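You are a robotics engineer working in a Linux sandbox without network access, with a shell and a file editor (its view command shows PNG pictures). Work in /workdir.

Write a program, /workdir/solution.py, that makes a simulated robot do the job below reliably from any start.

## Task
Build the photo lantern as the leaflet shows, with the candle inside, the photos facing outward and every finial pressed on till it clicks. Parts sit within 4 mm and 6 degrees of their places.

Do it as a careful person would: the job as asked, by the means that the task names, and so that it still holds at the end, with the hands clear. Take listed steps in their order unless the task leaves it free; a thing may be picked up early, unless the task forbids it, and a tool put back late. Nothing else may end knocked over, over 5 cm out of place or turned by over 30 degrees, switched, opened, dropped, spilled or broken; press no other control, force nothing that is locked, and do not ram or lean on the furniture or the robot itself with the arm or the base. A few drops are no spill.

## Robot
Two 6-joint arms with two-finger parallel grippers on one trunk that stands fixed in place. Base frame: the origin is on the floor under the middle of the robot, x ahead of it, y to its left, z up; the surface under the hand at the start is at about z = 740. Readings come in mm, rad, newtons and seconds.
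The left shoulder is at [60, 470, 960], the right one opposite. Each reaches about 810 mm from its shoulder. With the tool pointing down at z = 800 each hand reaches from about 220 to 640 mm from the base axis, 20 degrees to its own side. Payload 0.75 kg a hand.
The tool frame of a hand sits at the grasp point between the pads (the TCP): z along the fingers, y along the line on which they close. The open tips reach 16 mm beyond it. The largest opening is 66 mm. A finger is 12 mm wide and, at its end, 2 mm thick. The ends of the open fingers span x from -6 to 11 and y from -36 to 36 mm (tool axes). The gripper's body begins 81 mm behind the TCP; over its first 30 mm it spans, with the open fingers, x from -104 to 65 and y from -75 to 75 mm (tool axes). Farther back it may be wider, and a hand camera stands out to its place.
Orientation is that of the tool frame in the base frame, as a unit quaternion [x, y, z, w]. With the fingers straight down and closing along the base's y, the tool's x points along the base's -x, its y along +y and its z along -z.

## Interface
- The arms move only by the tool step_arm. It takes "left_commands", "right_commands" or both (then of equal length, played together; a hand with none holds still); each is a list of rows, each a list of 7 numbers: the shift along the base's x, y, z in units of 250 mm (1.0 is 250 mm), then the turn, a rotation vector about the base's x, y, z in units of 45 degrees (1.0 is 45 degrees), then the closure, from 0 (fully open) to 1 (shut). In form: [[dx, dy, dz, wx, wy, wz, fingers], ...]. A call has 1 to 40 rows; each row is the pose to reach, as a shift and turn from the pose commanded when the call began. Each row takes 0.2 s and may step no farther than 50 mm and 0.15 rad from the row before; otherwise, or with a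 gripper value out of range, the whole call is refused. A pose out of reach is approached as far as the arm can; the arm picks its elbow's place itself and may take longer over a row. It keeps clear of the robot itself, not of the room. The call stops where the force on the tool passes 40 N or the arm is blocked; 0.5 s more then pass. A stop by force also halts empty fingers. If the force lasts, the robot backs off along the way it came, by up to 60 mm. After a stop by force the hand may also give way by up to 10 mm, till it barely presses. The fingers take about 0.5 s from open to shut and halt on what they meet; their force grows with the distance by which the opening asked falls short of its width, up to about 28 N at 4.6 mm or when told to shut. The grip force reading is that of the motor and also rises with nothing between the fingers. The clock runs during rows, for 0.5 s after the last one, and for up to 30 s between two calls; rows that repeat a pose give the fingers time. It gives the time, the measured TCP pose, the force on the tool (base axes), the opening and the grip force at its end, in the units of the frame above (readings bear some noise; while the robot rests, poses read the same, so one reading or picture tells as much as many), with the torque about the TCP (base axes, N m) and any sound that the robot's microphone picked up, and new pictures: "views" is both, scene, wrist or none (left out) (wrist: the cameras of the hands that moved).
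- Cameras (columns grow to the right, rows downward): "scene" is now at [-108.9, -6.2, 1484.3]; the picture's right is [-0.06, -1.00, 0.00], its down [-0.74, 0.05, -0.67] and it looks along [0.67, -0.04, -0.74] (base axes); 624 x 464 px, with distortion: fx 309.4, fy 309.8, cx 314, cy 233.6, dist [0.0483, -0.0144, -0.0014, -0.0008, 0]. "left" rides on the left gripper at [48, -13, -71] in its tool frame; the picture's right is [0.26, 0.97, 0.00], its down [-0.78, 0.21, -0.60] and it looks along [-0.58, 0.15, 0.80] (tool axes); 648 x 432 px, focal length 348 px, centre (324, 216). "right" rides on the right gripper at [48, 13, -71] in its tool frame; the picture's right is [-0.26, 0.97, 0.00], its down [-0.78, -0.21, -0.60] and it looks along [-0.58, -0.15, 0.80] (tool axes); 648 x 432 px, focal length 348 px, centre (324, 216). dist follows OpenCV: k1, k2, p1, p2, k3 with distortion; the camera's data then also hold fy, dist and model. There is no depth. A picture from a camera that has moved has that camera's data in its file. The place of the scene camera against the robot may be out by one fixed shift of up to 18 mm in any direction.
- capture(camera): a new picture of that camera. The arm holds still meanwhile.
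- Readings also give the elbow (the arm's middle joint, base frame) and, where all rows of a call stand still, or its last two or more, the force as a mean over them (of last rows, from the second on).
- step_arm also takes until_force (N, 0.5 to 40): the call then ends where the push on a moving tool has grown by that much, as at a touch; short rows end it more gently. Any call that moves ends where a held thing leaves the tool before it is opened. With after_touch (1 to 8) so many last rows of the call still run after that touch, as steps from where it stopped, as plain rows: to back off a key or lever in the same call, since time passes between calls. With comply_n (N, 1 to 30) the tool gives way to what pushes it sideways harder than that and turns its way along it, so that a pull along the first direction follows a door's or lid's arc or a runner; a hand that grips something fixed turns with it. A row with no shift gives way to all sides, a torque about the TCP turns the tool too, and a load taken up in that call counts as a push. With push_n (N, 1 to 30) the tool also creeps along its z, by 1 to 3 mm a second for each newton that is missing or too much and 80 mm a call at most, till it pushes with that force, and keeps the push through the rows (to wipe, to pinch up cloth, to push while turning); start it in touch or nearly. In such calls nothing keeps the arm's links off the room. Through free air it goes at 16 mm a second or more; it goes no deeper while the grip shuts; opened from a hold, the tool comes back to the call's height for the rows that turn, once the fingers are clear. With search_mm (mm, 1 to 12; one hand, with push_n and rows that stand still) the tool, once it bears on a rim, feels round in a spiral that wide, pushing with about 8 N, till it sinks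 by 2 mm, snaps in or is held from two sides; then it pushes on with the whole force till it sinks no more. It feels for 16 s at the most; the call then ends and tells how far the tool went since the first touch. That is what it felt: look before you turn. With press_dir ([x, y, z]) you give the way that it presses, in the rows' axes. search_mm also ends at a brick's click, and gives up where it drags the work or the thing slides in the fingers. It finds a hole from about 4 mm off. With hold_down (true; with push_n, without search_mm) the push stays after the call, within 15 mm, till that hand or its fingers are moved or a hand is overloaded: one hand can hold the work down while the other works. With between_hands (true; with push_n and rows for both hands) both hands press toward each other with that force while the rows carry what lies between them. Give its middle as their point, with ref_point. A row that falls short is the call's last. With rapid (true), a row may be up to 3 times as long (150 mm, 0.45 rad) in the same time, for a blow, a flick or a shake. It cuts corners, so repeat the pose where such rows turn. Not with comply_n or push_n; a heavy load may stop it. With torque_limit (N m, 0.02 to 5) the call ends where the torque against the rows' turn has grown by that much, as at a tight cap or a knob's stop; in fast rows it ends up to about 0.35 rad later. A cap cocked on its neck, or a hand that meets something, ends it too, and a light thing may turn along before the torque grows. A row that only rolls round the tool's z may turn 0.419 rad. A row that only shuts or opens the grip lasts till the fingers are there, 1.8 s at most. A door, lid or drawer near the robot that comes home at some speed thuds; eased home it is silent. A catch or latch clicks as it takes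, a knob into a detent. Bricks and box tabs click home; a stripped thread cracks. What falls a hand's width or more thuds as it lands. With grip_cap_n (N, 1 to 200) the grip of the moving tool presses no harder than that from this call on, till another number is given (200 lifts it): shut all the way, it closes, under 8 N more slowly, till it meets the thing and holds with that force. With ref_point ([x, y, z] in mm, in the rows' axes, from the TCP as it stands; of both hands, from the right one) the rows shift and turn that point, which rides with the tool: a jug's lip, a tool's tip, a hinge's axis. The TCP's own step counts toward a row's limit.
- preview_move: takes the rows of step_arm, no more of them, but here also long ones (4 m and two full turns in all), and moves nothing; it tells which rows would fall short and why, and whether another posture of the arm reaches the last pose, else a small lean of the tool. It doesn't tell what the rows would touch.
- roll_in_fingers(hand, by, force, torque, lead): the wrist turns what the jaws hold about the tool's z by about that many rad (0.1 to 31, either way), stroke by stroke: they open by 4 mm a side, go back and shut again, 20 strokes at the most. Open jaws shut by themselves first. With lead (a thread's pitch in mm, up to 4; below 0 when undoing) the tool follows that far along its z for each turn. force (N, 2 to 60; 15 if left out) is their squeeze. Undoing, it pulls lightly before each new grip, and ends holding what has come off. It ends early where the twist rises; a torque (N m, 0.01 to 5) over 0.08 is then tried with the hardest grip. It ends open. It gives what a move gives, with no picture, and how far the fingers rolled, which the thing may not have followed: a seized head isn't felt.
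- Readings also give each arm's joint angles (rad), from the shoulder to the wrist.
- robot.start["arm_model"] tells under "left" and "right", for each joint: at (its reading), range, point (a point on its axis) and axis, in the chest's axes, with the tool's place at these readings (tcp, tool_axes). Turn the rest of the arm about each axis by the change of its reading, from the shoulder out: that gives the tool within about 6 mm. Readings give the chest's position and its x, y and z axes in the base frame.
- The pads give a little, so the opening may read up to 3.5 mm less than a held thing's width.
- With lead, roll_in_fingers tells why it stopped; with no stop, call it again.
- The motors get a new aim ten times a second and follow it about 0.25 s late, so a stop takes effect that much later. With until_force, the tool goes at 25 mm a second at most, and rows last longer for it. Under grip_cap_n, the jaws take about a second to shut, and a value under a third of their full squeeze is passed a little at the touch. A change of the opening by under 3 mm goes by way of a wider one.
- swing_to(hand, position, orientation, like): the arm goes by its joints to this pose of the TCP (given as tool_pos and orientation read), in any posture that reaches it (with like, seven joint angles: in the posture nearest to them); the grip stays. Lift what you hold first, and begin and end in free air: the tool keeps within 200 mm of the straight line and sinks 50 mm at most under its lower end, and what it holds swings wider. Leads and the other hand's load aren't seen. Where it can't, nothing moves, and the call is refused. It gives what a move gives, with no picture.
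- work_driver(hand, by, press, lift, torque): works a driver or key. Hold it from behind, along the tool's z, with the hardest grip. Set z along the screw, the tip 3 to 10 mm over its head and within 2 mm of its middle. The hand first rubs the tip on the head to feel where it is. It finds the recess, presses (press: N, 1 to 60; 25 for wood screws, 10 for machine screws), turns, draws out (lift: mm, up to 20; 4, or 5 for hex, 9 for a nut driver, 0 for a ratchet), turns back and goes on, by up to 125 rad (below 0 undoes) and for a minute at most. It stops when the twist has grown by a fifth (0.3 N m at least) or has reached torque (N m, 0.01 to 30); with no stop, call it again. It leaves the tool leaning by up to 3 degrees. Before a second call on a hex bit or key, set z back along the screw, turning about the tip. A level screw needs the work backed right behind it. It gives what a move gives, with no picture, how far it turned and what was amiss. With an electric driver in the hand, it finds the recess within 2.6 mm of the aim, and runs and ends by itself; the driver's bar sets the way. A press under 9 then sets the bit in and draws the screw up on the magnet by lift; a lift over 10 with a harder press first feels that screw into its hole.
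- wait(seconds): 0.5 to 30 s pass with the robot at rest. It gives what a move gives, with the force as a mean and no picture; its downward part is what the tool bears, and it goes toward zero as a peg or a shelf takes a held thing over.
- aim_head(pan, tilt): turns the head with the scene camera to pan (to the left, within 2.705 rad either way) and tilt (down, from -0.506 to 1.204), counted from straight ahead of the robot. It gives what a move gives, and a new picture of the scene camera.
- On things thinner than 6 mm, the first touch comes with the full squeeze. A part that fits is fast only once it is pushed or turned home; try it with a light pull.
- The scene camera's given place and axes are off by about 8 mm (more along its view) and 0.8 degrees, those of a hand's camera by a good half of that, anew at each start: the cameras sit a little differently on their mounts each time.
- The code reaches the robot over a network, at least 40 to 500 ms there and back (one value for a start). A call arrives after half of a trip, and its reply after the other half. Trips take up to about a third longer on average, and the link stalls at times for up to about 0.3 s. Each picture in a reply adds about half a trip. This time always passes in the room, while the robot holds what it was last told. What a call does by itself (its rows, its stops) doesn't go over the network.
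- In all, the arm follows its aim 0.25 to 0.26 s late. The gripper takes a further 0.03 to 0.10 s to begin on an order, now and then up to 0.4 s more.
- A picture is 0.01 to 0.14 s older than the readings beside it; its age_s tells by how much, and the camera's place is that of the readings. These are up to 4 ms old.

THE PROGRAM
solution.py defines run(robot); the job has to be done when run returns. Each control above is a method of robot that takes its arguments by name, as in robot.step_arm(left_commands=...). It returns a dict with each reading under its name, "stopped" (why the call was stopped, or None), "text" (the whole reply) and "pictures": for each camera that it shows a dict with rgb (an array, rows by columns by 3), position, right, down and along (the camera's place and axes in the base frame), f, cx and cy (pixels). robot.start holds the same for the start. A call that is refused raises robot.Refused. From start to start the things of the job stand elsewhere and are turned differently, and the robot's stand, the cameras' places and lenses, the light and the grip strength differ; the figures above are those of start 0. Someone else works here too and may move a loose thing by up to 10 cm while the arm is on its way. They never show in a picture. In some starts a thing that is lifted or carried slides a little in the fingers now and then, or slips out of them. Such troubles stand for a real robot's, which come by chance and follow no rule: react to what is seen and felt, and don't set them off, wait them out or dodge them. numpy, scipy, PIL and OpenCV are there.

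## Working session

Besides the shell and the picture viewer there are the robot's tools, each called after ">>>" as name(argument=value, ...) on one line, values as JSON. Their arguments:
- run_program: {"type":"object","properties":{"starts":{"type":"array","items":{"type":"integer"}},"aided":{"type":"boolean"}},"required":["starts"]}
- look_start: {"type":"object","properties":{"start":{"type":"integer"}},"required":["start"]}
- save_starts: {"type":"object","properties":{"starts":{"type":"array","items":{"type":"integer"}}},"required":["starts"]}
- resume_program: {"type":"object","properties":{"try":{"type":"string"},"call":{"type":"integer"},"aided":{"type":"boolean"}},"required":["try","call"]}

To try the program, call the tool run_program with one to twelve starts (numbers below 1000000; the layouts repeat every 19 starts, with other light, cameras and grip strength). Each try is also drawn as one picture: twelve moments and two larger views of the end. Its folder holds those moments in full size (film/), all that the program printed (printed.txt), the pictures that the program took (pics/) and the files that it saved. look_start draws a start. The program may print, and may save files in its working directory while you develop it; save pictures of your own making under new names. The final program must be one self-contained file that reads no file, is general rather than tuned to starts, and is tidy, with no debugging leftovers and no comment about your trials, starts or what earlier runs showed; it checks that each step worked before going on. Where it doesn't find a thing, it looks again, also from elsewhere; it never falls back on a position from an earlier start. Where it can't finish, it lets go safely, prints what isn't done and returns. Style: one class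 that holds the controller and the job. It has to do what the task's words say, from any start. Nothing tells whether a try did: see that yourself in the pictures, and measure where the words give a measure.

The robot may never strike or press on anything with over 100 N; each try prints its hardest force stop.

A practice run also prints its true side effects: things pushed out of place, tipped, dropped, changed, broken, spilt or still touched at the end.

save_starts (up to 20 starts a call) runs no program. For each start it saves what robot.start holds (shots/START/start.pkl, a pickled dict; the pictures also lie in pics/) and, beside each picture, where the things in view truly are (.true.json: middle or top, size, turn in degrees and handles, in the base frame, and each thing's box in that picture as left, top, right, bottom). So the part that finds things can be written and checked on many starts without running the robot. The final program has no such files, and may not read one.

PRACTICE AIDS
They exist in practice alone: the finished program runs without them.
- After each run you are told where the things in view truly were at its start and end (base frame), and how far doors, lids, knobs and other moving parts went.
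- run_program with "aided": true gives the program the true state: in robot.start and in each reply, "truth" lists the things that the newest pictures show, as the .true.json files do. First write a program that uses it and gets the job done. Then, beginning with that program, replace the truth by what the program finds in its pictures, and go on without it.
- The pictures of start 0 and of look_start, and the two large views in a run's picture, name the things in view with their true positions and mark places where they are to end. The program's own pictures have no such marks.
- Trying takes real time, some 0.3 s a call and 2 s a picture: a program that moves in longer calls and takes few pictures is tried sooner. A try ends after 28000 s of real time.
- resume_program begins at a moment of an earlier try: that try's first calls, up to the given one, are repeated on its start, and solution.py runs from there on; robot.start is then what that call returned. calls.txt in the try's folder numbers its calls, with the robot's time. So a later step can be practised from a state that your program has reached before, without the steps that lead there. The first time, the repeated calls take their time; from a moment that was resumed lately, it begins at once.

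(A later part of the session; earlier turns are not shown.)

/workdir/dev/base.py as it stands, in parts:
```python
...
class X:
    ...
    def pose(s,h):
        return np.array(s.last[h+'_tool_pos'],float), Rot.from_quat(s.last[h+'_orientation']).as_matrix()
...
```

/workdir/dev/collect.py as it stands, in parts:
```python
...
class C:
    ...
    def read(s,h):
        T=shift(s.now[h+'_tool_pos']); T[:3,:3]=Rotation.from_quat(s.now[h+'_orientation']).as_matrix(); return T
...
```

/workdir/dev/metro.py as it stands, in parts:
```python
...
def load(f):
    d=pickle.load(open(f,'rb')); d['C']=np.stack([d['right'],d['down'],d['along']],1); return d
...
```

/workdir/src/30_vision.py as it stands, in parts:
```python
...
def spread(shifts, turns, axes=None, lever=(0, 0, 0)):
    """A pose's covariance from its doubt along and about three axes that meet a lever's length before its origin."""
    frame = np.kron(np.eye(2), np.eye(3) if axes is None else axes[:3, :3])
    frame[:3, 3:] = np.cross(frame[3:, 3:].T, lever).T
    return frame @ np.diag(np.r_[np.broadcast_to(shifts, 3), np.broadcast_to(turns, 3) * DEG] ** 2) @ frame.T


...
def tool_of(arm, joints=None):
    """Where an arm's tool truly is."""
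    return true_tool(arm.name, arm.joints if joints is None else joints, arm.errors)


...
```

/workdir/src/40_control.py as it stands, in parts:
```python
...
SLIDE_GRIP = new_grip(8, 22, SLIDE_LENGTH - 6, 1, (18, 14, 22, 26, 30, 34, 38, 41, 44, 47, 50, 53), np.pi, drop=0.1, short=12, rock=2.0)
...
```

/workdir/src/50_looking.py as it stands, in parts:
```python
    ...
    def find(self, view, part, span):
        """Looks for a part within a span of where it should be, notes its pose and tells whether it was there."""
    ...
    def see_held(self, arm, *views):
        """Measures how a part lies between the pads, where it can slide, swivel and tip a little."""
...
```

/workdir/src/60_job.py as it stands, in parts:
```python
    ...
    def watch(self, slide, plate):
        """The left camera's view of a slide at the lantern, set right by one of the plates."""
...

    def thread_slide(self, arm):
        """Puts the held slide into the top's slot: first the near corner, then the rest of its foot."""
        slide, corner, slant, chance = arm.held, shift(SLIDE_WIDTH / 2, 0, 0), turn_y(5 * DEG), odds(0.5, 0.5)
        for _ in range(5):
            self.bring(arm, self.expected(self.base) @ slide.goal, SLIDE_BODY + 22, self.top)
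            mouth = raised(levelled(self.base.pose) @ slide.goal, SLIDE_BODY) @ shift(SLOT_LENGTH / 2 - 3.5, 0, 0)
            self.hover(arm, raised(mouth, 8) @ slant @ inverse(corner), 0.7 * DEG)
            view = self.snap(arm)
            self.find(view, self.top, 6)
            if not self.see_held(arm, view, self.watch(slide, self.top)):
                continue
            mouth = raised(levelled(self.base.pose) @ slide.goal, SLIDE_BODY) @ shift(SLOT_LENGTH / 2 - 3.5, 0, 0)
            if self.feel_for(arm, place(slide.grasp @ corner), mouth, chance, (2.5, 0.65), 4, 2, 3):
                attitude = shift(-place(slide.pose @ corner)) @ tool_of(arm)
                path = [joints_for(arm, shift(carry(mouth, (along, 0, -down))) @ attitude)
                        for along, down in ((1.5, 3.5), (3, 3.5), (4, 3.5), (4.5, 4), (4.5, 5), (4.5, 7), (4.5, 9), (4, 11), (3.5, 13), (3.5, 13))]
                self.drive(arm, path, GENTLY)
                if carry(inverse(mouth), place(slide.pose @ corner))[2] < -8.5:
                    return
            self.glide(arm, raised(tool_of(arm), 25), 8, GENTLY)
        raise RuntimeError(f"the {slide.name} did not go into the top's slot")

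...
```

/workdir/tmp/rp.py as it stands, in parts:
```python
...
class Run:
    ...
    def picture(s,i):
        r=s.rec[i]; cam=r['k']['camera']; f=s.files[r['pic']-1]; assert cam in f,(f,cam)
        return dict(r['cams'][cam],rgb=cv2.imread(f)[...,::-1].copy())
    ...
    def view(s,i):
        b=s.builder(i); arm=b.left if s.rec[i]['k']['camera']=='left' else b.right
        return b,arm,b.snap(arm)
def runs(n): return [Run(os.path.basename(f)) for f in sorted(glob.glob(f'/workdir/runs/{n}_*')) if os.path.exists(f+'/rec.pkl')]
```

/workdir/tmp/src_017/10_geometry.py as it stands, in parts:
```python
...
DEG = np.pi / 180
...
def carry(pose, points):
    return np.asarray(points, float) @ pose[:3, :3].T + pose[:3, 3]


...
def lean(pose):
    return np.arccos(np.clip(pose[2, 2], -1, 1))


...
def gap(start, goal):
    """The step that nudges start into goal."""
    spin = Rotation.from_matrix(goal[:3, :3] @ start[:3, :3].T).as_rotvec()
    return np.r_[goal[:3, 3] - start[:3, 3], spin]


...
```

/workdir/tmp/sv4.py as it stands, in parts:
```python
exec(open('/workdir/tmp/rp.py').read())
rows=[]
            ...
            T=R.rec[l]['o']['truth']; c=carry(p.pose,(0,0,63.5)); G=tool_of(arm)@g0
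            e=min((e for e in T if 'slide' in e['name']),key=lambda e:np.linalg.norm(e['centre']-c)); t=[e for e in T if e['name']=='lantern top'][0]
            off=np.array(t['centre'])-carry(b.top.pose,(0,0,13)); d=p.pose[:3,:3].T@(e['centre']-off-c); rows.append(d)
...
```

```bash
cd /workdir && cat src/20_parts.py; cat tmp/mock.py; cat tmp/mall.sh
```

```text
# ---------------------------------------------------------------- the parts, each with its origin under its middle

TABLE = 740.0
BASE_HEIGHT, TOP_HEIGHT, KNOB_HEIGHT, RACK_HEIGHT = 23.5, 6.0, 20.0, 25.0
HOLE_DEPTH, RECESS_DEPTH, SLOT_DEPTH = 17.5, 5.0, 6.7
PLATE_RADIUS, HOLE_CIRCLE, SLOT_LENGTH = 100.0, 82.0, 65.6
SLOT_CIRCLE = HOLE_CIRCLE * np.cos(SIXTH / 2)
PILLAR_SHOULDER, PILLAR_LENGTH, PILLAR_PITCH = 118.5, 133.0, 44.0
SLIDE_WIDTH, SLIDE_THICKNESS, SLIDE_BODY, SLIDE_LENGTH = 63.8, 2.9, 113.7, 127.0
TAB_WIDTH, TAB_THICKNESS = 43.4, 7.5
CANDLE_RADIUS, CANDLE_BODY, CANDLE_LENGTH = 20.5, 48.0, 68.0
FINIAL_RADIUS, FINIAL_LENGTH = 9.0, 25.0


def lathe(profile, sides=32):
    """The corners of a convex solid of revolution, from (radius, height) pairs."""
    return np.array([r * level(2 * np.pi * k / sides) + z * UP for r, z in profile for k in range(sides)])


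def block(length, width, low, high):
    return np.array(list(product((-length / 2, length / 2), (-width / 2, width / 2), (low, high))))


def plate_rims(height, hole_radius, slot_width, recess_radius=0.0):
    """Points on the edges of a plate's upper face, each with the direction in which the face ends."""
    rims = []
    for k in range(6):
        corner, out, along = level(k * SIXTH), level((k + 0.5) * SIXTH), level((k + 2) * SIXTH)
        rims += [(out * PLATE_RADIUS * np.cos(SIXTH / 2) + along * s, out) for s in np.linspace(-46, 46, 28)]
        rims += [(corner * HOLE_CIRCLE + level(a) * hole_radius, -level(a)) for a in np.arange(12) * SIXTH / 2]
        for side in (1, -1):
            rims += [(out * (SLOT_CIRCLE + side * slot_width / 2) + along * s, -side * out)
                     for s in np.linspace(-29, 29, 12)]
            rims += [(out * (SLOT_CIRCLE + s) + along * side * SLOT_LENGTH / 2, -side * along) for s in (-0.6, 0.6)]
    if recess_radius:
        rims += [(level(a) * recess_radius, -level(a)) for a in np.arange(30) * SIXTH / 5]
    rims = np.array(rims)
    rims[:, 0, 2] = height
    return rims


def shape(colour, *solids, rims=None, symmetry=1):
    height = max(corners[:, 2].max() for corners in solids)
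    return SimpleNamespace(colour=colour, solids=solids, height=height, rims=rims, symmetry=symmetry)


def brim(plate):
    """A plate as it shows from afar: wood within an outer rim."""
    return shape("wood", *plate.solids, rims=plate.rims[(plate.rims[:, 0] * plate.rims[:, 1]).sum(1) > 86.5])


def sunk(model, depth):
    """What shows of a part that stands so deep in a hole."""
    return shape(model.colour, *(np.maximum(corners, (-np.inf, -np.inf, depth)) for corners in model.solids))


BASE = shape("pale", lathe([(PLATE_RADIUS, 0), (PLATE_RADIUS, BASE_HEIGHT)], 6),
             rims=plate_rims(BASE_HEIGHT, 6.05, 5.85, 21.35), symmetry=6)
TOP = shape("pale", lathe([(PLATE_RADIUS, 0), (PLATE_RADIUS, TOP_HEIGHT)], 6),
            lathe([(22, TOP_HEIGHT), (22, TOP_HEIGHT + KNOB_HEIGHT)], 6),
            rims=plate_rims(TOP_HEIGHT, 4.25, 4.25), symmetry=6)
PILLAR = shape("brown", lathe([(4.95, 0), (5.9, 1), (5.9, PILLAR_SHOULDER)]),
               lathe([(3.55, PILLAR_SHOULDER), (3.55, PILLAR_LENGTH - 4), (1.25, PILLAR_LENGTH)], 16), symmetry=24)
CANDLE = shape("white", lathe([(CANDLE_RADIUS, 0), (CANDLE_RADIUS, CANDLE_BODY)], 48), symmetry=24)
FINIAL = shape("gold", lathe([(FINIAL_RADIUS, 0), (FINIAL_RADIUS, 12), (7.5, 17), (4.5, 22), (1, FINIAL_LENGTH)], 24),
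               symmetry=24)
SLIDES = {colour: shape(colour, block(SLIDE_WIDTH, SLIDE_THICKNESS, 0, SLIDE_BODY),
                        block(TAB_WIDTH, TAB_THICKNESS, SLIDE_BODY, SLIDE_LENGTH))
          for colour in ("blue", "orange", "green")}
ANY_SLIDE = shape("card", *SLIDES["blue"].solids)
PILLAR_RACK = shape("rack", block(260, 55, 0, RACK_HEIGHT))
SLIDE_RACK = shape("rack", block(270, 124, 0, RACK_HEIGHT))
PILLAR_PLACES = [shift((k - 2.5) * PILLAR_PITCH, 0, 6) for k in range(6)]
SLIDE_PLACES = [shift(x, y, 6) for y in (-38, 38) for x in (-90, 0, 90)]
LEAFLET = shape("white", *(np.array([(168 * t, y, 260 * t) for t in (k / 8, (k + 1) / 8) for y in (-215, 215)])
                           for k in range(8)))
PILLAR_SEATS = [shift(level(k * SIXTH) * HOLE_CIRCLE + (BASE_HEIGHT - HOLE_DEPTH) * UP) for k in range(6)]
CANDLE_SEAT = shift(0, 0, BASE_HEIGHT - RECESS_DEPTH)
TOP_SEAT = shift(0, 0, BASE_HEIGHT - HOLE_DEPTH + PILLAR_SHOULDER)
FINIAL_SEATS = [TOP_SEAT @ shift(level(k * SIXTH) * HOLE_CIRCLE + TOP_HEIGHT * UP) for k in range(6)]
SLIDE_SEATS = [TOP_SEAT @ turn_z((k + 2) * SIXTH) @ shift(0, -SLOT_CIRCLE, TOP_HEIGHT - SLIDE_BODY) for k in range(6)]
LANTERN = lathe([(PLATE_RADIUS + 10, 0), (PLATE_RADIUS + 10, 165)])
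SLIDE_ORDER = ("blue", "orange", "green") * 2


# ---------------------------------------------------------------- the hand, in its tool frame

FINGER_SECTIONS = ((16.3, (-1.6, 8.0), (0.0, 2.5)), (-40.0, (-21.8, 18.7), (5.5, 29.0)))
PAD_MIDDLE = 2.5


def finger(opening, side, depths=(16.3, -55.0), steps=2):
    """Points on one finger, in sections across it."""
    (z0, *tip), (z1, *root) = FINGER_SECTIONS
    points = []
    for z in depths:
        xs, ys = np.array(tip) + (np.array(root) - tip) * (max(z, -60) - z0) / (z1 - z0)
        points += [(x, side * (y + opening / 2), z) for x in np.linspace(*xs, steps) for y in np.linspace(*ys, steps)]
    return np.array(points)


def filled(xs, ys, zs, step=7.0):
    """Points on the faces of a box."""
    points = np.array(list(product(*(np.linspace(a, b, int((b - a) / step) + 2) for a, b in (xs, ys, zs)))))
    return points[((points == points.min(0)) | (points == points.max(0))).any(1)]


def hand_points(hand, opening):
    """Points on the fingers, the camera and the body of a hand; all but the fingers with room to spare."""
    camera_y = -15 * SIDE[hand]
    return np.concatenate([finger(opening, side, np.r_[16.3:-30:-4, -36:-80:-8], 4) for side in (1, -1)]
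                          + [filled((40, 70), (camera_y - 15, camera_y + 15), (-95, -64)),
                             filled((-24, 24), (-79, 79), (-111, -77), 9),
                             filled((-108, -50), (-26, 26), (-135, -96), 9),
                             lathe([(50, z) for z in np.arange(-120, -260, -12)], 30)])
import sys,pickle,os,copy
os.chdir('/tmp'); src=open('/workdir/solution.py').read(); exec(compile(src,'/workdir/solution.py','exec'))
class Mock:
    class Refused(Exception): pass
    def __init__(s,n):
        s.start=pickle.load(open(f'/workdir/shots/{n}/start.pkl','rb')); s.o=dict(s.start); s.b=None; s.rows=0
        s.cmd={}
    def aim_head(s,**k): return dict(s.o)
    def capture(s,camera): return dict(s.start)
    def step_arm(s,**k):
        for arm in s.b.arms:
            rows=k.get(arm.name+'_commands')
            if not rows: continue
            rows=np.array(rows); st=np.diff(np.r_[np.zeros((1,6)),rows[:,:6]*np.repeat([250,45*DEG],3)],axis=0); s.rows+=len(rows)+2.5
            T0=forward(arm.name,arm.aim); P=[T0]+[nudged(T0,r[:6]*np.repeat([250,45*DEG],3)) for r in rows]
            g=np.array([gap(a,b) for a,b in zip(P,P[1:])])
            if np.linalg.norm(g[:,:3],axis=1).max()>50 or np.linalg.norm(g[:,3:],axis=1).max()>.15: print('ROW TOO LONG',_g(g[np.linalg.norm(g[:,:3],axis=1).argmax()]),[f.name for f in traceback.extract_stack()[-12:] if f.name!='g'])
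            for T in P:
                a=backward(arm.name,T); w,f=sag(arm.joints); e=a-w-arm.joints; q=arm.joints+np.sign(e)*np.maximum(np.abs(e)-f,0)
                for _ in range(2): w,f=sag(q); e=a-w-arm.joints; q=arm.joints+np.sign(e)*np.maximum(np.abs(e)-f,0)
                arm.joints=q
            if q[2]<.4 or q[4]<.15: print('LIMIT',q,[f.name for f in traceback.extract_stack()[-12:] if f.name!='g'])
            T=shift(-arm.skew)@forward(arm.name,q); s.o[arm.name+'_tool_pos']=place(T); s.o[arm.name+'_orientation']=Rotation.from_matrix(T[:3,:3]).as_quat()
            s.o[arm.name+'_opening']=max(66*(1-rows[-1,6]),s.w if rows[-1,6]==1 else 0)
        h=[a.held for a in s.b.arms if a.held in s.b.finials and a.held.goal is not None and a.held.pose[2,3]<872 and abs(a.held.pose[2,3]-869)<3 and apart(place(a.held.pose),place(s.b.base.pose@a.held.goal))<3 and not a.held.clicked]
        s.o.pop('heard',0); s.o.update({'heard':'snap'} if h else {}); s.o['clock']=s.rows*.2
        return dict(s.o)
L=LanternBuilder
def snap(self,arm): return SimpleNamespace(hand=arm.name)
def find(self,view,part,span): self.settle(part,self.expected(part),view.hand); return True
def sight(self,arm,plate): self.sightings.append(SimpleNamespace(hand=arm.name,joints=arm.joints)); plate.seen_by=arm.name
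_th=L.take_hold
def take_hold(self,part,plan): M.w=plan.grip.width; return _th(self,part,plan)
def search(self,part):
    if part.pose is None: print('SEARCH',part.name); self.settle(part,shift(place((self.pillar_rack if part is self.candle else self.slide_rack).pose)+(105,0 if part is self.candle else 60*int(part.name[-1])-330,0)))
_sv=L.survey
def survey(self):
    if self.mat is None:
        _sv(self); import json
        T=json.load(open(f'/workdir/shots/{n}/pics/000_scene.true.json'))['things']
        if self.slide_rack.pose is None: self.settle(self.slide_rack,shift(*np.mean([t['centre'] for t in T if 'slide' in t['name']],0)[:2],740)@turn_z(-np.pi/2))
        o=(np.array([t['centre'] for t in T if 'base' in t['name']][0])-place(self.base.pose))*(1,1,0); self.mat+=o
        for p in self.parts:
            if p.pose is not None and not p.holder: self.settle(p,shift(o)@p.pose)
        _log('mat near edge',self.mat[:,0].min(),[round(inside(self.mat,(400,50)))])
L.snap,L.find,L.sight,L.take_hold,L.search,L.survey=snap,find,sight,take_hold,search,survey; L.see_held=L.see_foot=lambda *a:True; L.make_sure=lambda *a:None; L.watch=lambda *a:None; L.inspect=lambda *a:0
for n in map(int,sys.argv[1:]):
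    M=Mock(n); _D.f=open(f'/workdir/tmp/mock{n}.txt','w'); _D.calls=0; t0=time.time(); b=M.b=_D.b=L(_R(M))
    try: b.build(); print(n,'ok',end=' ')
    except Exception: print(n,traceback.format_exc(limit=-2))
    print('calls',_D.calls,'sim %.0f s'%(M.rows*.2),'cpu %.0f'%(time.time()-t0),place(b.base.pose),[round(apart(shoulder(h),place(b.base.pose))) for h in SIDE],flush=True)
    if os.environ.get('WHY'):
        arm=b.right; seat=min(SLIDE_SEATS,key=lambda s:abs(wrap(yaw(b.base.pose@s)-np.pi-bearing('right',place(b.base.pose))-.12)))
        for part in [p for p in b.slides if p.holder is b.slide_rack]:
            print(part.name,part.model.colour,place(part.pose))
            for tilt in sorted(SLIDE_GRIP.tilts):
                g=grasp_of(SLIDE_GRIP,tilt); out=[]
                for pose,m,l in ((b.expected(part),3,25),(b.expected(b.base)@seat,1,SLIDE_BODY+12))[:2 if part is b.slides[1] else 1]:
                    T=pose@inverse(g); q=joints_for(arm,T); out+=[q,reachable(arm,q),'q3up %.2f'%joints_for(arm,raised(T,l))[2],'room %.1f'%headroom(b.ground(m,[part]),carry(T,b.body(arm,22)))]
                print('  ',tilt,*out)
    if os.environ.get('WHYF'):
        for p in b.finials: print(p.name,place(p.pose),p.holder is not None)
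        for arm in b.arms:
          for k,seat in enumerate(FINIAL_SEATS):
            pose=b.expected(b.base)@seat; ef=b.judge(arm,30,b.finials,(),(1,8),35)
            print(arm.name,k,'D %.0f'%apart(shoulder(arm.name),place(pose)),'dir %.0f'%(wrap(yaw(b.base.pose)+k*SIXTH-bearing(arm.name,place(pose)))/DEG),any(p.seat is seat for p in b.finials),np.array([b.easiest(ef,b.finials[0],pose,grasp_of(FINIAL_GRIP,t))[0] for t in sorted(FINIAL_GRIP.tilts)]))
    if os.environ.get('WHYP'):
        for p in b.parts:
            if not p.holder and p.pose is not None: print(p.name,place(p.pose),'yaw %.0f'%(yaw(p.pose)/DEG))
        p=[f for f in b.finials if not f.holder and f.pose is not None]; p=max(p,key=lambda p:p.pose[1,3]); print(p.name)
        arm=b.right
        for t in sorted(FINIAL_GRIP.tilts):
            g=grasp_of(FINIAL_GRIP,t); o=[]
            for T in tool_poses(p,b.expected(p),g)[::2]:
                q=joints_for(arm,T); o.append('%s%.0f'%('' if reachable(arm,q) else 'r',headroom(b.ground(3,[p]),carry(T,b.body(arm,30)))))
            print(t,o)
        for t in (42,45,48,50,53,56,60):
            T=min(tool_poses(p,b.expected(p),grasp_of(FINIAL_GRIP,t)),key=lambda T:abs(joints_for(arm,T)[3])+abs(joints_for(arm,T)[5])); W=carry(T,b.body(arm,30))
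            print(t,(joints_for(arm,T)*100).round(),(joints_for(arm,raised(T,25))*100).round(),headroom(b.ground(3,[p]),W),b.body(arm,30)[W[:,2].argmin()])
cd /workdir; (python3 tmp/mock.py 0 1 2 3 4 5 6 7 8 9 > tmp/m1.txt 2>&1 &  python3 tmp/mock.py 10 11 12 13 14 15 16 17 18 > tmp/m2.txt 2>&1; wait) ; cat tmp/m1.txt tmp/m2.txt | grep -v "is built" | uniq -c | cut -c1-200
```

```bash
cd /workdir && cat > tmp/sv5.py <<'E'
exec(open('/workdir/tmp/rp.py').read())
rows={}
half=int(sys.argv[1])
for R in runs('017')[half::2]:
    seen={}
    for k,i in enumerate(R.caps[:-2]):
        r=R.rec[i]
        if 'thread_slide' in r['stack'] and 'bring' in r['stack'] and 'watch' in R.rec[R.caps[k+2]]['stack']:
            b,arm,v0=R.view(i); p=arm.held
            if p.name in seen: continue
            seen[p.name]=1; p.grip=SimpleNamespace(**{**vars(SLIDE_GRIP),'rock':0.6}); g0=p.grasp.copy(); b.see_held(arm,v0); g1=p.grasp.copy()
            j,l=R.caps[k+1],R.caps[k+2]
            b,arm,v=R.view(j); p=arm.held; p.grip=SLIDE_GRIP; b.find(v,b.top,6)
            b.robot=SimpleNamespace(capture=lambda camera:dict(pictures={camera:R.picture(l)})); w=b.watch(p,b.top)
            out=[]; bad=False
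            for name,g,vs in (('A',g1,(w,v)),('B',g0,(w,v)),('C',g0,(v,w)),('D',g1,(w,v,w,v))):
                p.grasp=g.copy(); p.pose=tool_of(arm)@g
                _f=fit; sh=[]
                def fit(*a,**k):
                    r=_f(*a,**k); sh.append(round(float(r.share),2)); return r
                ok=b.see_held(arm,*vs); fit=_f
                T=R.rec[l]['o']['truth']; c=carry(p.pose,(0,0,63.5)); G=tool_of(arm)@g0
                e=min((e for e in T if 'slide' in e['name']),key=lambda e:np.linalg.norm(e['centre']-c)); t=[e for e in T if e['name']=='lantern top'][0]
                off=np.array(t['centre'])-carry(b.top.pose,(0,0,13)); d=p.pose[:3,:3].T@(e['centre']-off-c); rows.setdefault(name,[]).append(np.r_[d,lean(p.pose)/DEG-e['tilt']])
                f=lambda g:(G[:3,:3].T@gap(G,tool_of(arm)@g)[3:]/DEG).round(1)
                ft=lambda g:(G[:3,:3].T@gap(G,tool_of(arm)@g)[:3]).round(1)
                out.append(f'   {name} {f(p.grasp)} foot {ft(p.grasp)} err {d.round(1)} tilt {lean(p.pose)/DEG:.1f} true {e["tilt"]} {sh}')
                bad|=np.abs(d).max()>2.5 or min(sh[-2:])<.7
            if bad: print(R.name[-2:],p.name[-1],'own',f(g1),ft(g1)); print('\n'.join(out))
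for n,r in rows.items(): print(n,len(r),np.mean(r,0),np.std(r,0),np.abs(r).max(0))
E
(python3 tmp/sv5.py 0 > tmp/m1.txt 2>&1 & python3 tmp/sv5.py 1 > tmp/m2.txt 2>&1; wait); cat tmp/m1.txt tmp/m2.txt
```

```text
53 3 own [ 1.1 -2.1 -0.6] [ 3.2  2.5 -2.7]
   A [ 2.  -0.3 -1.1] foot [ 0.3  4.  -0.1] err [ 0.5 -0.9  1.3] tilt 6.7 true 7 [0.9, 0.79, 0.89, 0.76]
   B [ 1.5 -0.1 -0.7] foot [0.2 2.9 0.1] err [ 0.5 -0.3  1.1] tilt 6.8 true 7 [0.9, 0.79, 0.81, 0.83]
   C [0.5 0.4 0.3] foot [-1.5  0.6 -0.4] err [1.5 0.9 1.5] tilt 7.4 true 7 [0.57, 0.71, 0.58, 0.71]
   D [ 2.  -0.2 -1.1] foot [ 0.3  4.  -0. ] err [ 0.5 -0.9  1.2] tilt 6.8 true 7 [0.9, 0.79, 0.83, 0.79, 0.89, 0.76, 0.83, 0.78]
55 3 own [ 0.4  0.2 -0.1] [1.  0.3 1.6]
   A [ 0.8 -0.2 -0.6] foot [1.7 1.2 1.5] err [ 0.9 -0.3 -0. ] tilt 4.4 true 5 [0.81, 0.68, 0.81, 0.68]
   B [ 0.8 -0.2 -0.7] foot [1.8 1.3 1.5] err [ 0.9 -0.3  0. ] tilt 4.4 true 5 [0.79, 0.67, 0.8, 0.71]
   C [ 0.5  0.1 -0.4] foot [1.  0.6 1.6] err [ 1.3  0.  -0.1] tilt 4.7 true 5 [0.92, 0.78, 0.92, 0.76]
   D [ 0.8 -0.1 -0.6] foot [1.5 1.3 1.4] err [ 1.1 -0.3  0.1] tilt 4.5 true 5 [0.81, 0.68, 0.79, 0.71, 0.81, 0.68, 0.79, 0.71]
57 3 own [ 1.7 -0.1 -0.5] [2.  3.4 1.4]
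   A [ 2.4 -0.4 -0.8] foot [2.8 4.8 1.5] err [-1.  -0.7  0.1] tilt 4.5 true 5 [0.84, 0.66, 0.84, 0.66]
   B [ 1.7  0.2 -0.5] foot [1.6 3.2 2.1] err [-0.6  0.1 -0.5] tilt 5.1 true 5 [0.86, 0.64, 0.84, 0.76]
   C [ 0.4 -0.1  0.4] foot [1.5 0.5 0.9] err [-0.2  1.4  0.6] tilt 4.9 true 5 [0.65, 0.5, 0.63, 0.69]
   D [ 2.4 -0.4 -0.8] foot [2.6 4.9 1.4] err [-0.9 -0.8  0.2] tilt 4.6 true 5 [0.84, 0.66, 0.86, 0.63, 0.84, 0.66, 0.86, 0.63]
57 1 own [-1.1 -0.2 -0.1] [ 1.3 -2.5  1.1]
   A [-0.4 -1.  -0.4] foot [ 2.9 -0.8  0.7] err [-0.8 -1.   0.5] tilt 3.9 true 4 [0.87, 0.69, 0.87, 0.69]
   B [-0.4 -1.1 -0.4] foot [ 3.  -0.8  0.7] err [-0.8 -1.   0.5] tilt 3.8 true 4 [0.87, 0.69, 0.87, 0.67]
   C [-1.4 -0.7  0.1] foot [ 2.1 -2.9  0.6] err [-0.3  0.   0.6] tilt 4.1 true 4 [0.85, 0.75, 0.85, 0.76]
   D [-0.4 -1.1 -0.5] foot [ 3.  -0.8  0.8] err [-0.8 -1.   0.4] tilt 3.8 true 4 [0.87, 0.69, 0.88, 0.69, 0.87, 0.69, 0.88, 0.68]
59 2 own [-0.4  0.1 -0.3] [-0.7 -0.6 -0.2]
   A [-0.1  0.2 -0.6] foot [-1.5  0.5 -0.9] err [-1.  -1.1  1.3] tilt 5.0 true 5 [0.83, 0.87]
   B [-0.   0.3 -0.5] foot [-1.6  0.5 -0.8] err [-1.  -1.1  1.3] tilt 5.0 true 5 [0.83, 0.89]
   C [-0.3  0.4 -0.4] foot [-1.8 -0.1 -0.6] err [-0.9 -0.8  1. ] tilt 5.2 true 5 [0.93, 0.79, 0.79, 0.26]
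   D [-0.1  0.1 -0.6] foot [-1.2  0.4 -0.9] err [-1.1 -1.1  1.3] tilt 4.9 true 5 [0.83, 0.87, 0.82, 0.87]
59 3 own [ 0.6 -0.1 -0.3] [0.4 1.6 0.2]
   A [ 0.8 -0.1 -1. ] foot [-0.1  2.3 -0.2] err [-1.  -0.7 -0.2] tilt 5.1 true 5 [0.88, 0.76, 0.88, 0.75]
   B [ 0.8 -0.1 -0.9] foot [-0.1  2.3 -0.2] err [-1.  -0.6 -0.2] tilt 5.1 true 5 [0.87, 0.76, 0.84, 0.61]
   C [0.6 0.2 0.4] foot [-0.6  1.2  0. ] err [-0.8  0.2 -0.4] tilt 5.4 true 5 [0.66, 0.62, 0.67, 0.63]
   D [ 0.8 -0.  -1. ] foot [-0.4  2.3 -0.2] err [-0.9 -0.6 -0.1] tilt 5.2 true 5 [0.88, 0.76, 0.86, 0.73, 0.88, 0.75, 0.86, 0.74]
61 6 own [ 0.7 -0.6 -0.6] [1.5 1.2 0.1]
   A [ 0.9 -0.2 -0.6] foot [ 0.1  1.9 -0.4] err [ 0.6 -0.9  0.5] tilt 5.1 true 5 [0.88, 0.76, 0.88, 0.76]
   B [ 0.9 -0.2 -0.5] foot [ 0.1  1.9 -0.5] err [ 0.7 -0.9  0.5] tilt 5.2 true 5 [0.88, 0.75, 0.88, 0.77]
   C [ 0.6  0.  -0.2] foot [-0.4  1.1 -0. ] err [ 0.9 -0.5  0.1] tilt 5.3 true 5 [0.64, 0.85, 0.87, 0.32]
   D [ 1.  -0.1 -0.5] foot [ 0.   1.9 -0.4] err [ 0.7 -0.9  0.5] tilt 5.2 true 5 [0.88, 0.76, 0.88, 0.76, 0.88, 0.76, 0.88, 0.76]
61 1 own [ 0.6  1.2 -0.5] [-2.2  0.8 -6.4]
   A [ 1.2  0.8 -1.1] foot [-1.8  2.5 -6.7] err [ 0.2 -1.4  0.2] tilt 4.4 true 5 [0.84, 0.67, 0.84, 0.67]
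   B [ 0.2  1.4 -0.8] foot [-2.8  0.5 -1.6] err [ 0.7 -0.6 -4.9] tilt 4.9 true 5 [0.66, 0.7, 0.84, 0.65]
   C [-0.1  1.1  0.4] foot [-2.7 -0.6 -7.2] err [0.8 0.2 0.7] tilt 4.6 true 5 [0.46, 0.64, 0.58, 0.7]
   D [ 1.2  0.9 -1.1] foot [-1.9  2.5 -6.7] err [ 0.3 -1.4  0.2] tilt 4.5 true 5 [0.84, 0.67, 0.84, 0.67, 0.84, 0.67, 0.84, 0.67]
63 1 own [-0.4  1.8  0.3] [-4.1 -0.8 -0.4]
   A [-0.6 -0.2 -0.2] foot [ 0.8 -1.3 -0. ] err [-0.8 -0.8  0. ] tilt 2.9 true 3 [0.82, 0.76, 0.82, 0.75]
   B [-0.6 -0.3 -0.2] foot [ 0.9 -1.3 -0. ] err [-0.8 -0.9  0. ] tilt 2.9 true 3 [0.82, 0.79, 0.82, 0.79]
   C [-1.3 -0.3  0.4] foot [ 1.1 -3.1  1.1] err [-0.9  0.2 -1. ] tilt 2.9 true 3 [0.75, 0.89, 0.89, 0.58]
   D [-0.6 -0.3 -0.2] foot [ 0.9 -1.3  0. ] err [-0.9 -0.8 -0. ] tilt 2.9 true 3 [0.82, 0.76, 0.82, 0.77, 0.82, 0.75, 0.82, 0.77]
A 32 [-0.28 -0.44  0.38 -0.19] [0.61 0.52 0.55 0.28] [1.32 1.42 1.51 0.8 ]
B 32 [-0.26 -0.36  0.19 -0.16] [0.63 0.49 1.07 0.28] [1.38 1.16 4.94 0.81]
C 32 [-0.07 -0.01  0.15 -0.05] [0.7  0.53 0.69 0.32] [1.48 1.45 1.6  0.82]
D 32 [-0.24 -0.45  0.37 -0.16] [0.64 0.52 0.53 0.27] [1.39 1.43 1.42 0.77]
54 2 own [ 1.9 -0.  -0.3] [0.5 3.2 0.8]
   A [ 2.2  0.2 -0.4] foot [-0.2  4.   0.4] err [ 0.5 -0.2  0.9] tilt 5.0 true 5 [0.84, 0.91]
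   B [ 2.8  0.  -0.7] foot [0.2 5.4 0.3] err [ 0.3 -0.9  1. ] tilt 4.8 true 5 [0.84, 0.66, 0.84, 0.66]
   C [ 2.1  0.3 -0.3] foot [-0.3  3.8  0.6] err [ 0.5 -0.1  0.6] tilt 5.1 true 5 [0.93, 0.81]
   D [ 2.1  0.2 -0.4] foot [-0.2  3.9  0.5] err [ 0.4 -0.2  0.8] tilt 5.0 true 5 [0.84, 0.91, 0.84, 0.91]
54 3 own [ 1.3  0.1 -0.2] [0.3 2.2 0.4]
   A [ 1.6 -0.  -0.6] foot [0.5 2.9 0.3] err [ 0.6 -0.1  0.5] tilt 4.7 true 5 [0.8, 0.69, 0.8, 0.69]
   B [ 1.5 -0.  -0.6] foot [0.4 2.9 0.3] err [ 0.6 -0.1  0.5] tilt 4.7 true 5 [0.81, 0.72, 0.81, 0.72]
   C [ 1.3  0.2 -0.1] foot [-0.1  2.1  0.5] err [0.9 0.4 0.3] tilt 4.9 true 5 [0.76, 0.78, 0.76, 0.78]
   D [ 1.6  0.1 -0.6] foot [0.3 2.9 0.3] err [ 0.7 -0.1  0.5] tilt 4.8 true 5 [0.8, 0.69, 0.8, 0.67, 0.8, 0.69, 0.8, 0.67]
56 3 own [ 1.2 -0.7 -0.5] [ 0.5  2.4 -2.5]
   A [ 1.3 -0.1 -0.8] foot [0.9 2.  0.6] err [ 1.5  0.  -0.7] tilt 5.7 true 6 [0.89, 0.72, 0.85, 0.85]
   B [ 1.3 -0.1 -0.8] foot [0.8 2.  0.6] err [ 1.5  0.  -0.7] tilt 5.7 true 6 [0.85, 0.85]
   C [ 0.7 -0.   0.1] foot [-0.1  0.7 -0.2] err [2.3 0.7 0.1] tilt 5.9 true 6 [0.65, 0.76, 0.65, 0.76]
   D [ 1.3  0.  -0.8] foot [0.3 2.1 0.4] err [ 1.8 -0.  -0.5] tilt 5.9 true 6 [0.89, 0.72, 0.89, 0.71, 0.85, 0.85, 0.85, 0.82]
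58 2 own [ 1.7  0.  -0.3] [0.5 3.1 1.1]
   A [ 2.8 -0.2 -0.8] foot [0.6 5.6 0.4] err [-0.2 -1.3  0. ] tilt 5.1 true 5 [0.93, 0.61, 0.93, 0.61]
   B [ 2.7 -0.2 -0.8] foot [0.5 5.5 0.4] err [-0.1 -1.3  0. ] tilt 5.1 true 5 [0.93, 0.62, 0.93, 0.6]
   C [ 1.9  0.2 -0.4] foot [-0.3  3.6  1. ] err [ 0.3 -0.3 -0.6] tilt 5.4 true 5 [0.89, 0.87]
   D [ 2.7 -0.3 -0.8] foot [0.8 5.6 0.3] err [-0.2 -1.4  0.1] tilt 5.0 true 5 [0.93, 0.61, 0.94, 0.61, 0.93, 0.61, 0.94, 0.61]
58 3 own [ 0.2 -0.2  0. ] [ 0.3  0.1 -0.2]
   A [ 0.7 -0.4 -0.6] foot [ 0.5  1.4 -0.6] err [-0.6 -1.   0. ] tilt 4.8 true 5 [0.81, 0.71, 0.81, 0.73]
   B [ 0.7 -0.4 -0.6] foot [ 0.4  1.5 -0.5] err [-0.6 -1.   0. ] tilt 4.9 true 5 [0.79, 0.72, 0.8, 0.71]
   C [-0.3  0.1  0.2] foot [-0.8 -0.8 -0.4] err [ 0.2  0.2 -0.1] tilt 5.3 true 5 [0.61, 0.71, 0.62, 0.7]
   D [ 0.7 -0.3 -0.6] foot [ 0.3  1.4 -0.6] err [-0.5 -1.   0.1] tilt 4.9 true 5 [0.81, 0.71, 0.82, 0.7, 0.81, 0.73, 0.81, 0.71]
58 6 own [ 0.1 -0.4 -0.1] [ 8.  -0.1 -0.9]
   A [ 0.3 -0.2 -0.4] foot [ 7.7  0.5 -0.9] err [-0.6 -0.4 -0.4] tilt 5.4 true 5 [0.91, 0.93]
   B [ 0.3 -0.2 -0.4] foot [ 7.7  0.5 -0.8] err [-0.7 -0.4 -0.5] tilt 5.4 true 5 [0.88, 0.9]
   C [ 2.5 -1.4 -0.5] foot [10.2  5.2 -0.5] err [-1.8 -2.7 -0.6] tilt 4.9 true 5 [0.63, 0.37, 0.56, 0.77]
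   D [ 0.3 -0.2 -0.4] foot [ 7.6  0.5 -0.9] err [-0.6 -0.4 -0.4] tilt 5.5 true 5 [0.91, 0.93, 0.93, 0.9]
58 4 own [-0.2  2.6 -0.2] [-6.2 -0.1  0.8]
   A [-1.6  0.  -0.2] foot [-0.2 -3.2  1.6] err [-0.3 -0.1  0.1] tilt 2.9 true 3 [0.9, 0.9]
   B [-1.6 -0.  -0.2] foot [-0.2 -3.2  1.6] err [-0.3 -0.1  0.1] tilt 2.9 true 3 [0.92, 0.9]
   C [ 1.  -1.3 -1.2] foot [2.4 2.1 1.9] err [-1.5 -2.7 -0.1] tilt 1.8 true 3 [0.84, 0.27, 0.58, 0.72]
   D [-1.6  0.  -0.2] foot [-0.4 -3.2  1.6] err [-0.2 -0.2  0.1] tilt 3.0 true 3 [0.9, 0.9, 0.9, 0.89]
60 3 own [ 0.4  0.2 -0.3] [ 3.4  0.7 -0.5]
   A [ 1.1 -0.1 -1.2] foot [ 4.1  2.5 -0.4] err [-0.8 -1.2 -0.3] tilt 4.4 true 4 [0.85, 0.69, 0.85, 0.71]
   B [ 0.6 -0.  -0.9] foot [ 3.9  1.4 -0.4] err [-0.7 -0.6 -0.3] tilt 4.4 true 4 [0.86, 0.75, 0.85, 0.74]
   C [ 0.4  0.2 -0.4] foot [ 3.4  0.7 -0.3] err [-0.4 -0.2 -0.4] tilt 4.6 true 4 [0.38, 0.45, 0.84, 0.81]
   D [ 1.1 -0.2 -1.2] foot [ 4.3  2.4 -0.3] err [-1.  -1.1 -0.3] tilt 4.3 true 4 [0.85, 0.69, 0.84, 0.75, 0.85, 0.71, 0.82, 0.69]
60 4 own [-0.2  1.1 -0.4] [-3.7 -0.4 -1. ]
   A [-0.8  0.5 -0.3] foot [-2.2 -1.5 -0.8] err [-1.8 -0.3 -0.9] tilt 4.8 true 5 [0.86, 0.79, 0.85, 0.78]
   B [-0.8  0.5 -0.3] foot [-2.2 -1.5 -0.8] err [-1.8 -0.3 -0.9] tilt 4.8 true 5 [0.86, 0.78, 0.86, 0.78]
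   C [ 0.1 -0.2 -0.8] foot [-0.7  0.4 -0.6] err [-2.5 -1.2 -1.1] tilt 4.1 true 5 [0.61, 0.69, 0.73, 0.55]
   D [-0.8  0.4 -0.3] foot [-2.  -1.6 -0.7] err [-1.9 -0.3 -0.9] tilt 4.8 true 5 [0.86, 0.79, 0.84, 0.78, 0.85, 0.78, 0.84, 0.78]
A 27 [-0.35 -0.48  0.1  -0.12] [0.87 0.52 0.56 0.29] [1.78 1.52 1.33 0.87]
B 27 [-0.34 -0.47  0.1  -0.1 ] [0.86 0.53 0.57 0.26] [1.79 1.52 1.36 0.54]
C 27 [-0.29 -0.39 -0.04 -0.1 ] [1.03 0.83 0.59 0.4 ] [2.48 2.71 1.34 1.25]
D 27 [-0.33 -0.48  0.1  -0.11] [0.87 0.52 0.54 0.29] [1.87 1.51 1.27 0.88]
```

```bash
cd /workdir && cat > tmp/sv6.py <<'E'
exec(open('/workdir/tmp/rp.py').read())
rows={}
half=int(sys.argv[1])
def mk(mode):
    def fit_all(views, model, guess, doubt, start=None):
        shares = []; d0=doubt
        for view in views:
            found = fit(view, model, guess, doubt, None, start)
            guess=found.pose
            if mode<0: doubt=found.doubt+d0/100+spread([0,0.3,0],[-mode,0,0.4],guess,-121*guess[:3,2])
            else: doubt = found.doubt + d0 / mode
            shares.append(found.share)
        found.share = min(shares); found.shares=shares; rows['last']=shares
        return found
    return fit_all
for R in runs('017')[half::2]:
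    seen={}
    for k,i in enumerate(R.caps[:-2]):
        r=R.rec[i]
        if 'thread_slide' in r['stack'] and 'bring' in r['stack'] and 'watch' in R.rec[R.caps[k+2]]['stack']:
            b,arm,v0=R.view(i); p=arm.held
            if p.name in seen: continue
            fit_all=mk(100)
            seen[p.name]=1; p.grip=SimpleNamespace(**{**vars(SLIDE_GRIP),'rock':0.6}); g0=p.grasp.copy(); b.see_held(arm,v0); g1=p.grasp.copy()
            j,l=R.caps[k+1],R.caps[k+2]
            b,arm,v=R.view(j); p=arm.held; p.grip=SLIDE_GRIP; b.find(v,b.top,6)
            b.robot=SimpleNamespace(capture=lambda camera:dict(pictures={camera:R.picture(l)})); w=b.watch(p,b.top)
            for mode in (100,25,10,4,-1,-2):
                fit_all=mk(mode)
                p.grasp=g1.copy(); p.pose=tool_of(arm)@g1
                ok=b.see_held(arm,w,v)
                T=R.rec[l]['o']['truth']; c=carry(p.pose,(0,0,63.5)); G=tool_of(arm)@g0
                e=min((e for e in T if 'slide' in e['name']),key=lambda e:np.linalg.norm(e['centre']-c)); t=[e for e in T if e['name']=='lantern top'][0]
                off=np.array(t['centre'])-carry(b.top.pose,(0,0,13)); d=p.pose[:3,:3].T@(e['centre']-off-c); rows.setdefault(mode,[]).append(np.r_[d,lean(p.pose)/DEG-e['tilt'],rows['last']])
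del rows['last']
pickle.dump(rows,open(f'/workdir/tmp/sv6_{half}.pkl','wb'))
E
(python3 tmp/sv6.py 0 > tmp/m1.txt 2>&1 & python3 tmp/sv6.py 1 > tmp/m2.txt 2>&1; wait); cat tmp/m1.txt tmp/m2.txt; python3 -c "
import pickle,numpy as np
np.set_printoptions(precision=2,suppress=True,linewidth=200)
a,b=[pickle.load(open(f'/workdir/tmp/sv6_{h}.pkl','rb')) for h in (0,1)]
for k in a:
    r=np.array(a[k]+b[k]); print(k,len(r),r.mean(0),r.std(0),np.abs(r[:,:4]).max(0),r[:,4:].min(0))
"
```

```text
100 59 [-0.31 -0.46  0.25 -0.16  0.87  0.82] [0.74 0.52 0.57 0.29 0.03 0.09] [1.78 1.52 1.51 0.87] [0.8  0.61]
25 59 [-0.4  -0.27  0.15 -0.15  0.87  0.83] [0.75 0.57 0.63 0.39 0.03 0.07] [1.8  1.73 1.76 1.35] [0.8  0.69]
10 59 [-0.48 -0.23  0.11 -0.17  0.87  0.84] [0.87 0.59 0.67 0.54 0.03 0.07] [2.49 1.75 2.06 1.65] [0.8  0.72]
4 59 [-0.64 -0.18  0.02 -0.22  0.87  0.83] [1.05 0.63 0.73 0.67 0.03 0.07] [3.59 1.76 2.27 1.8 ] [0.8  0.64]
-1 59 [-0.45 -0.25  0.29 -0.23  0.87  0.81] [0.71 0.59 0.59 0.33 0.03 0.08] [1.84 1.76 1.69 0.95] [0.8  0.56]
-2 59 [-0.46 -0.24  0.29 -0.23  0.87  0.81] [0.72 0.59 0.59 0.33 0.03 0.08] [1.84 1.75 1.69 0.95] [0.8  0.62]
```

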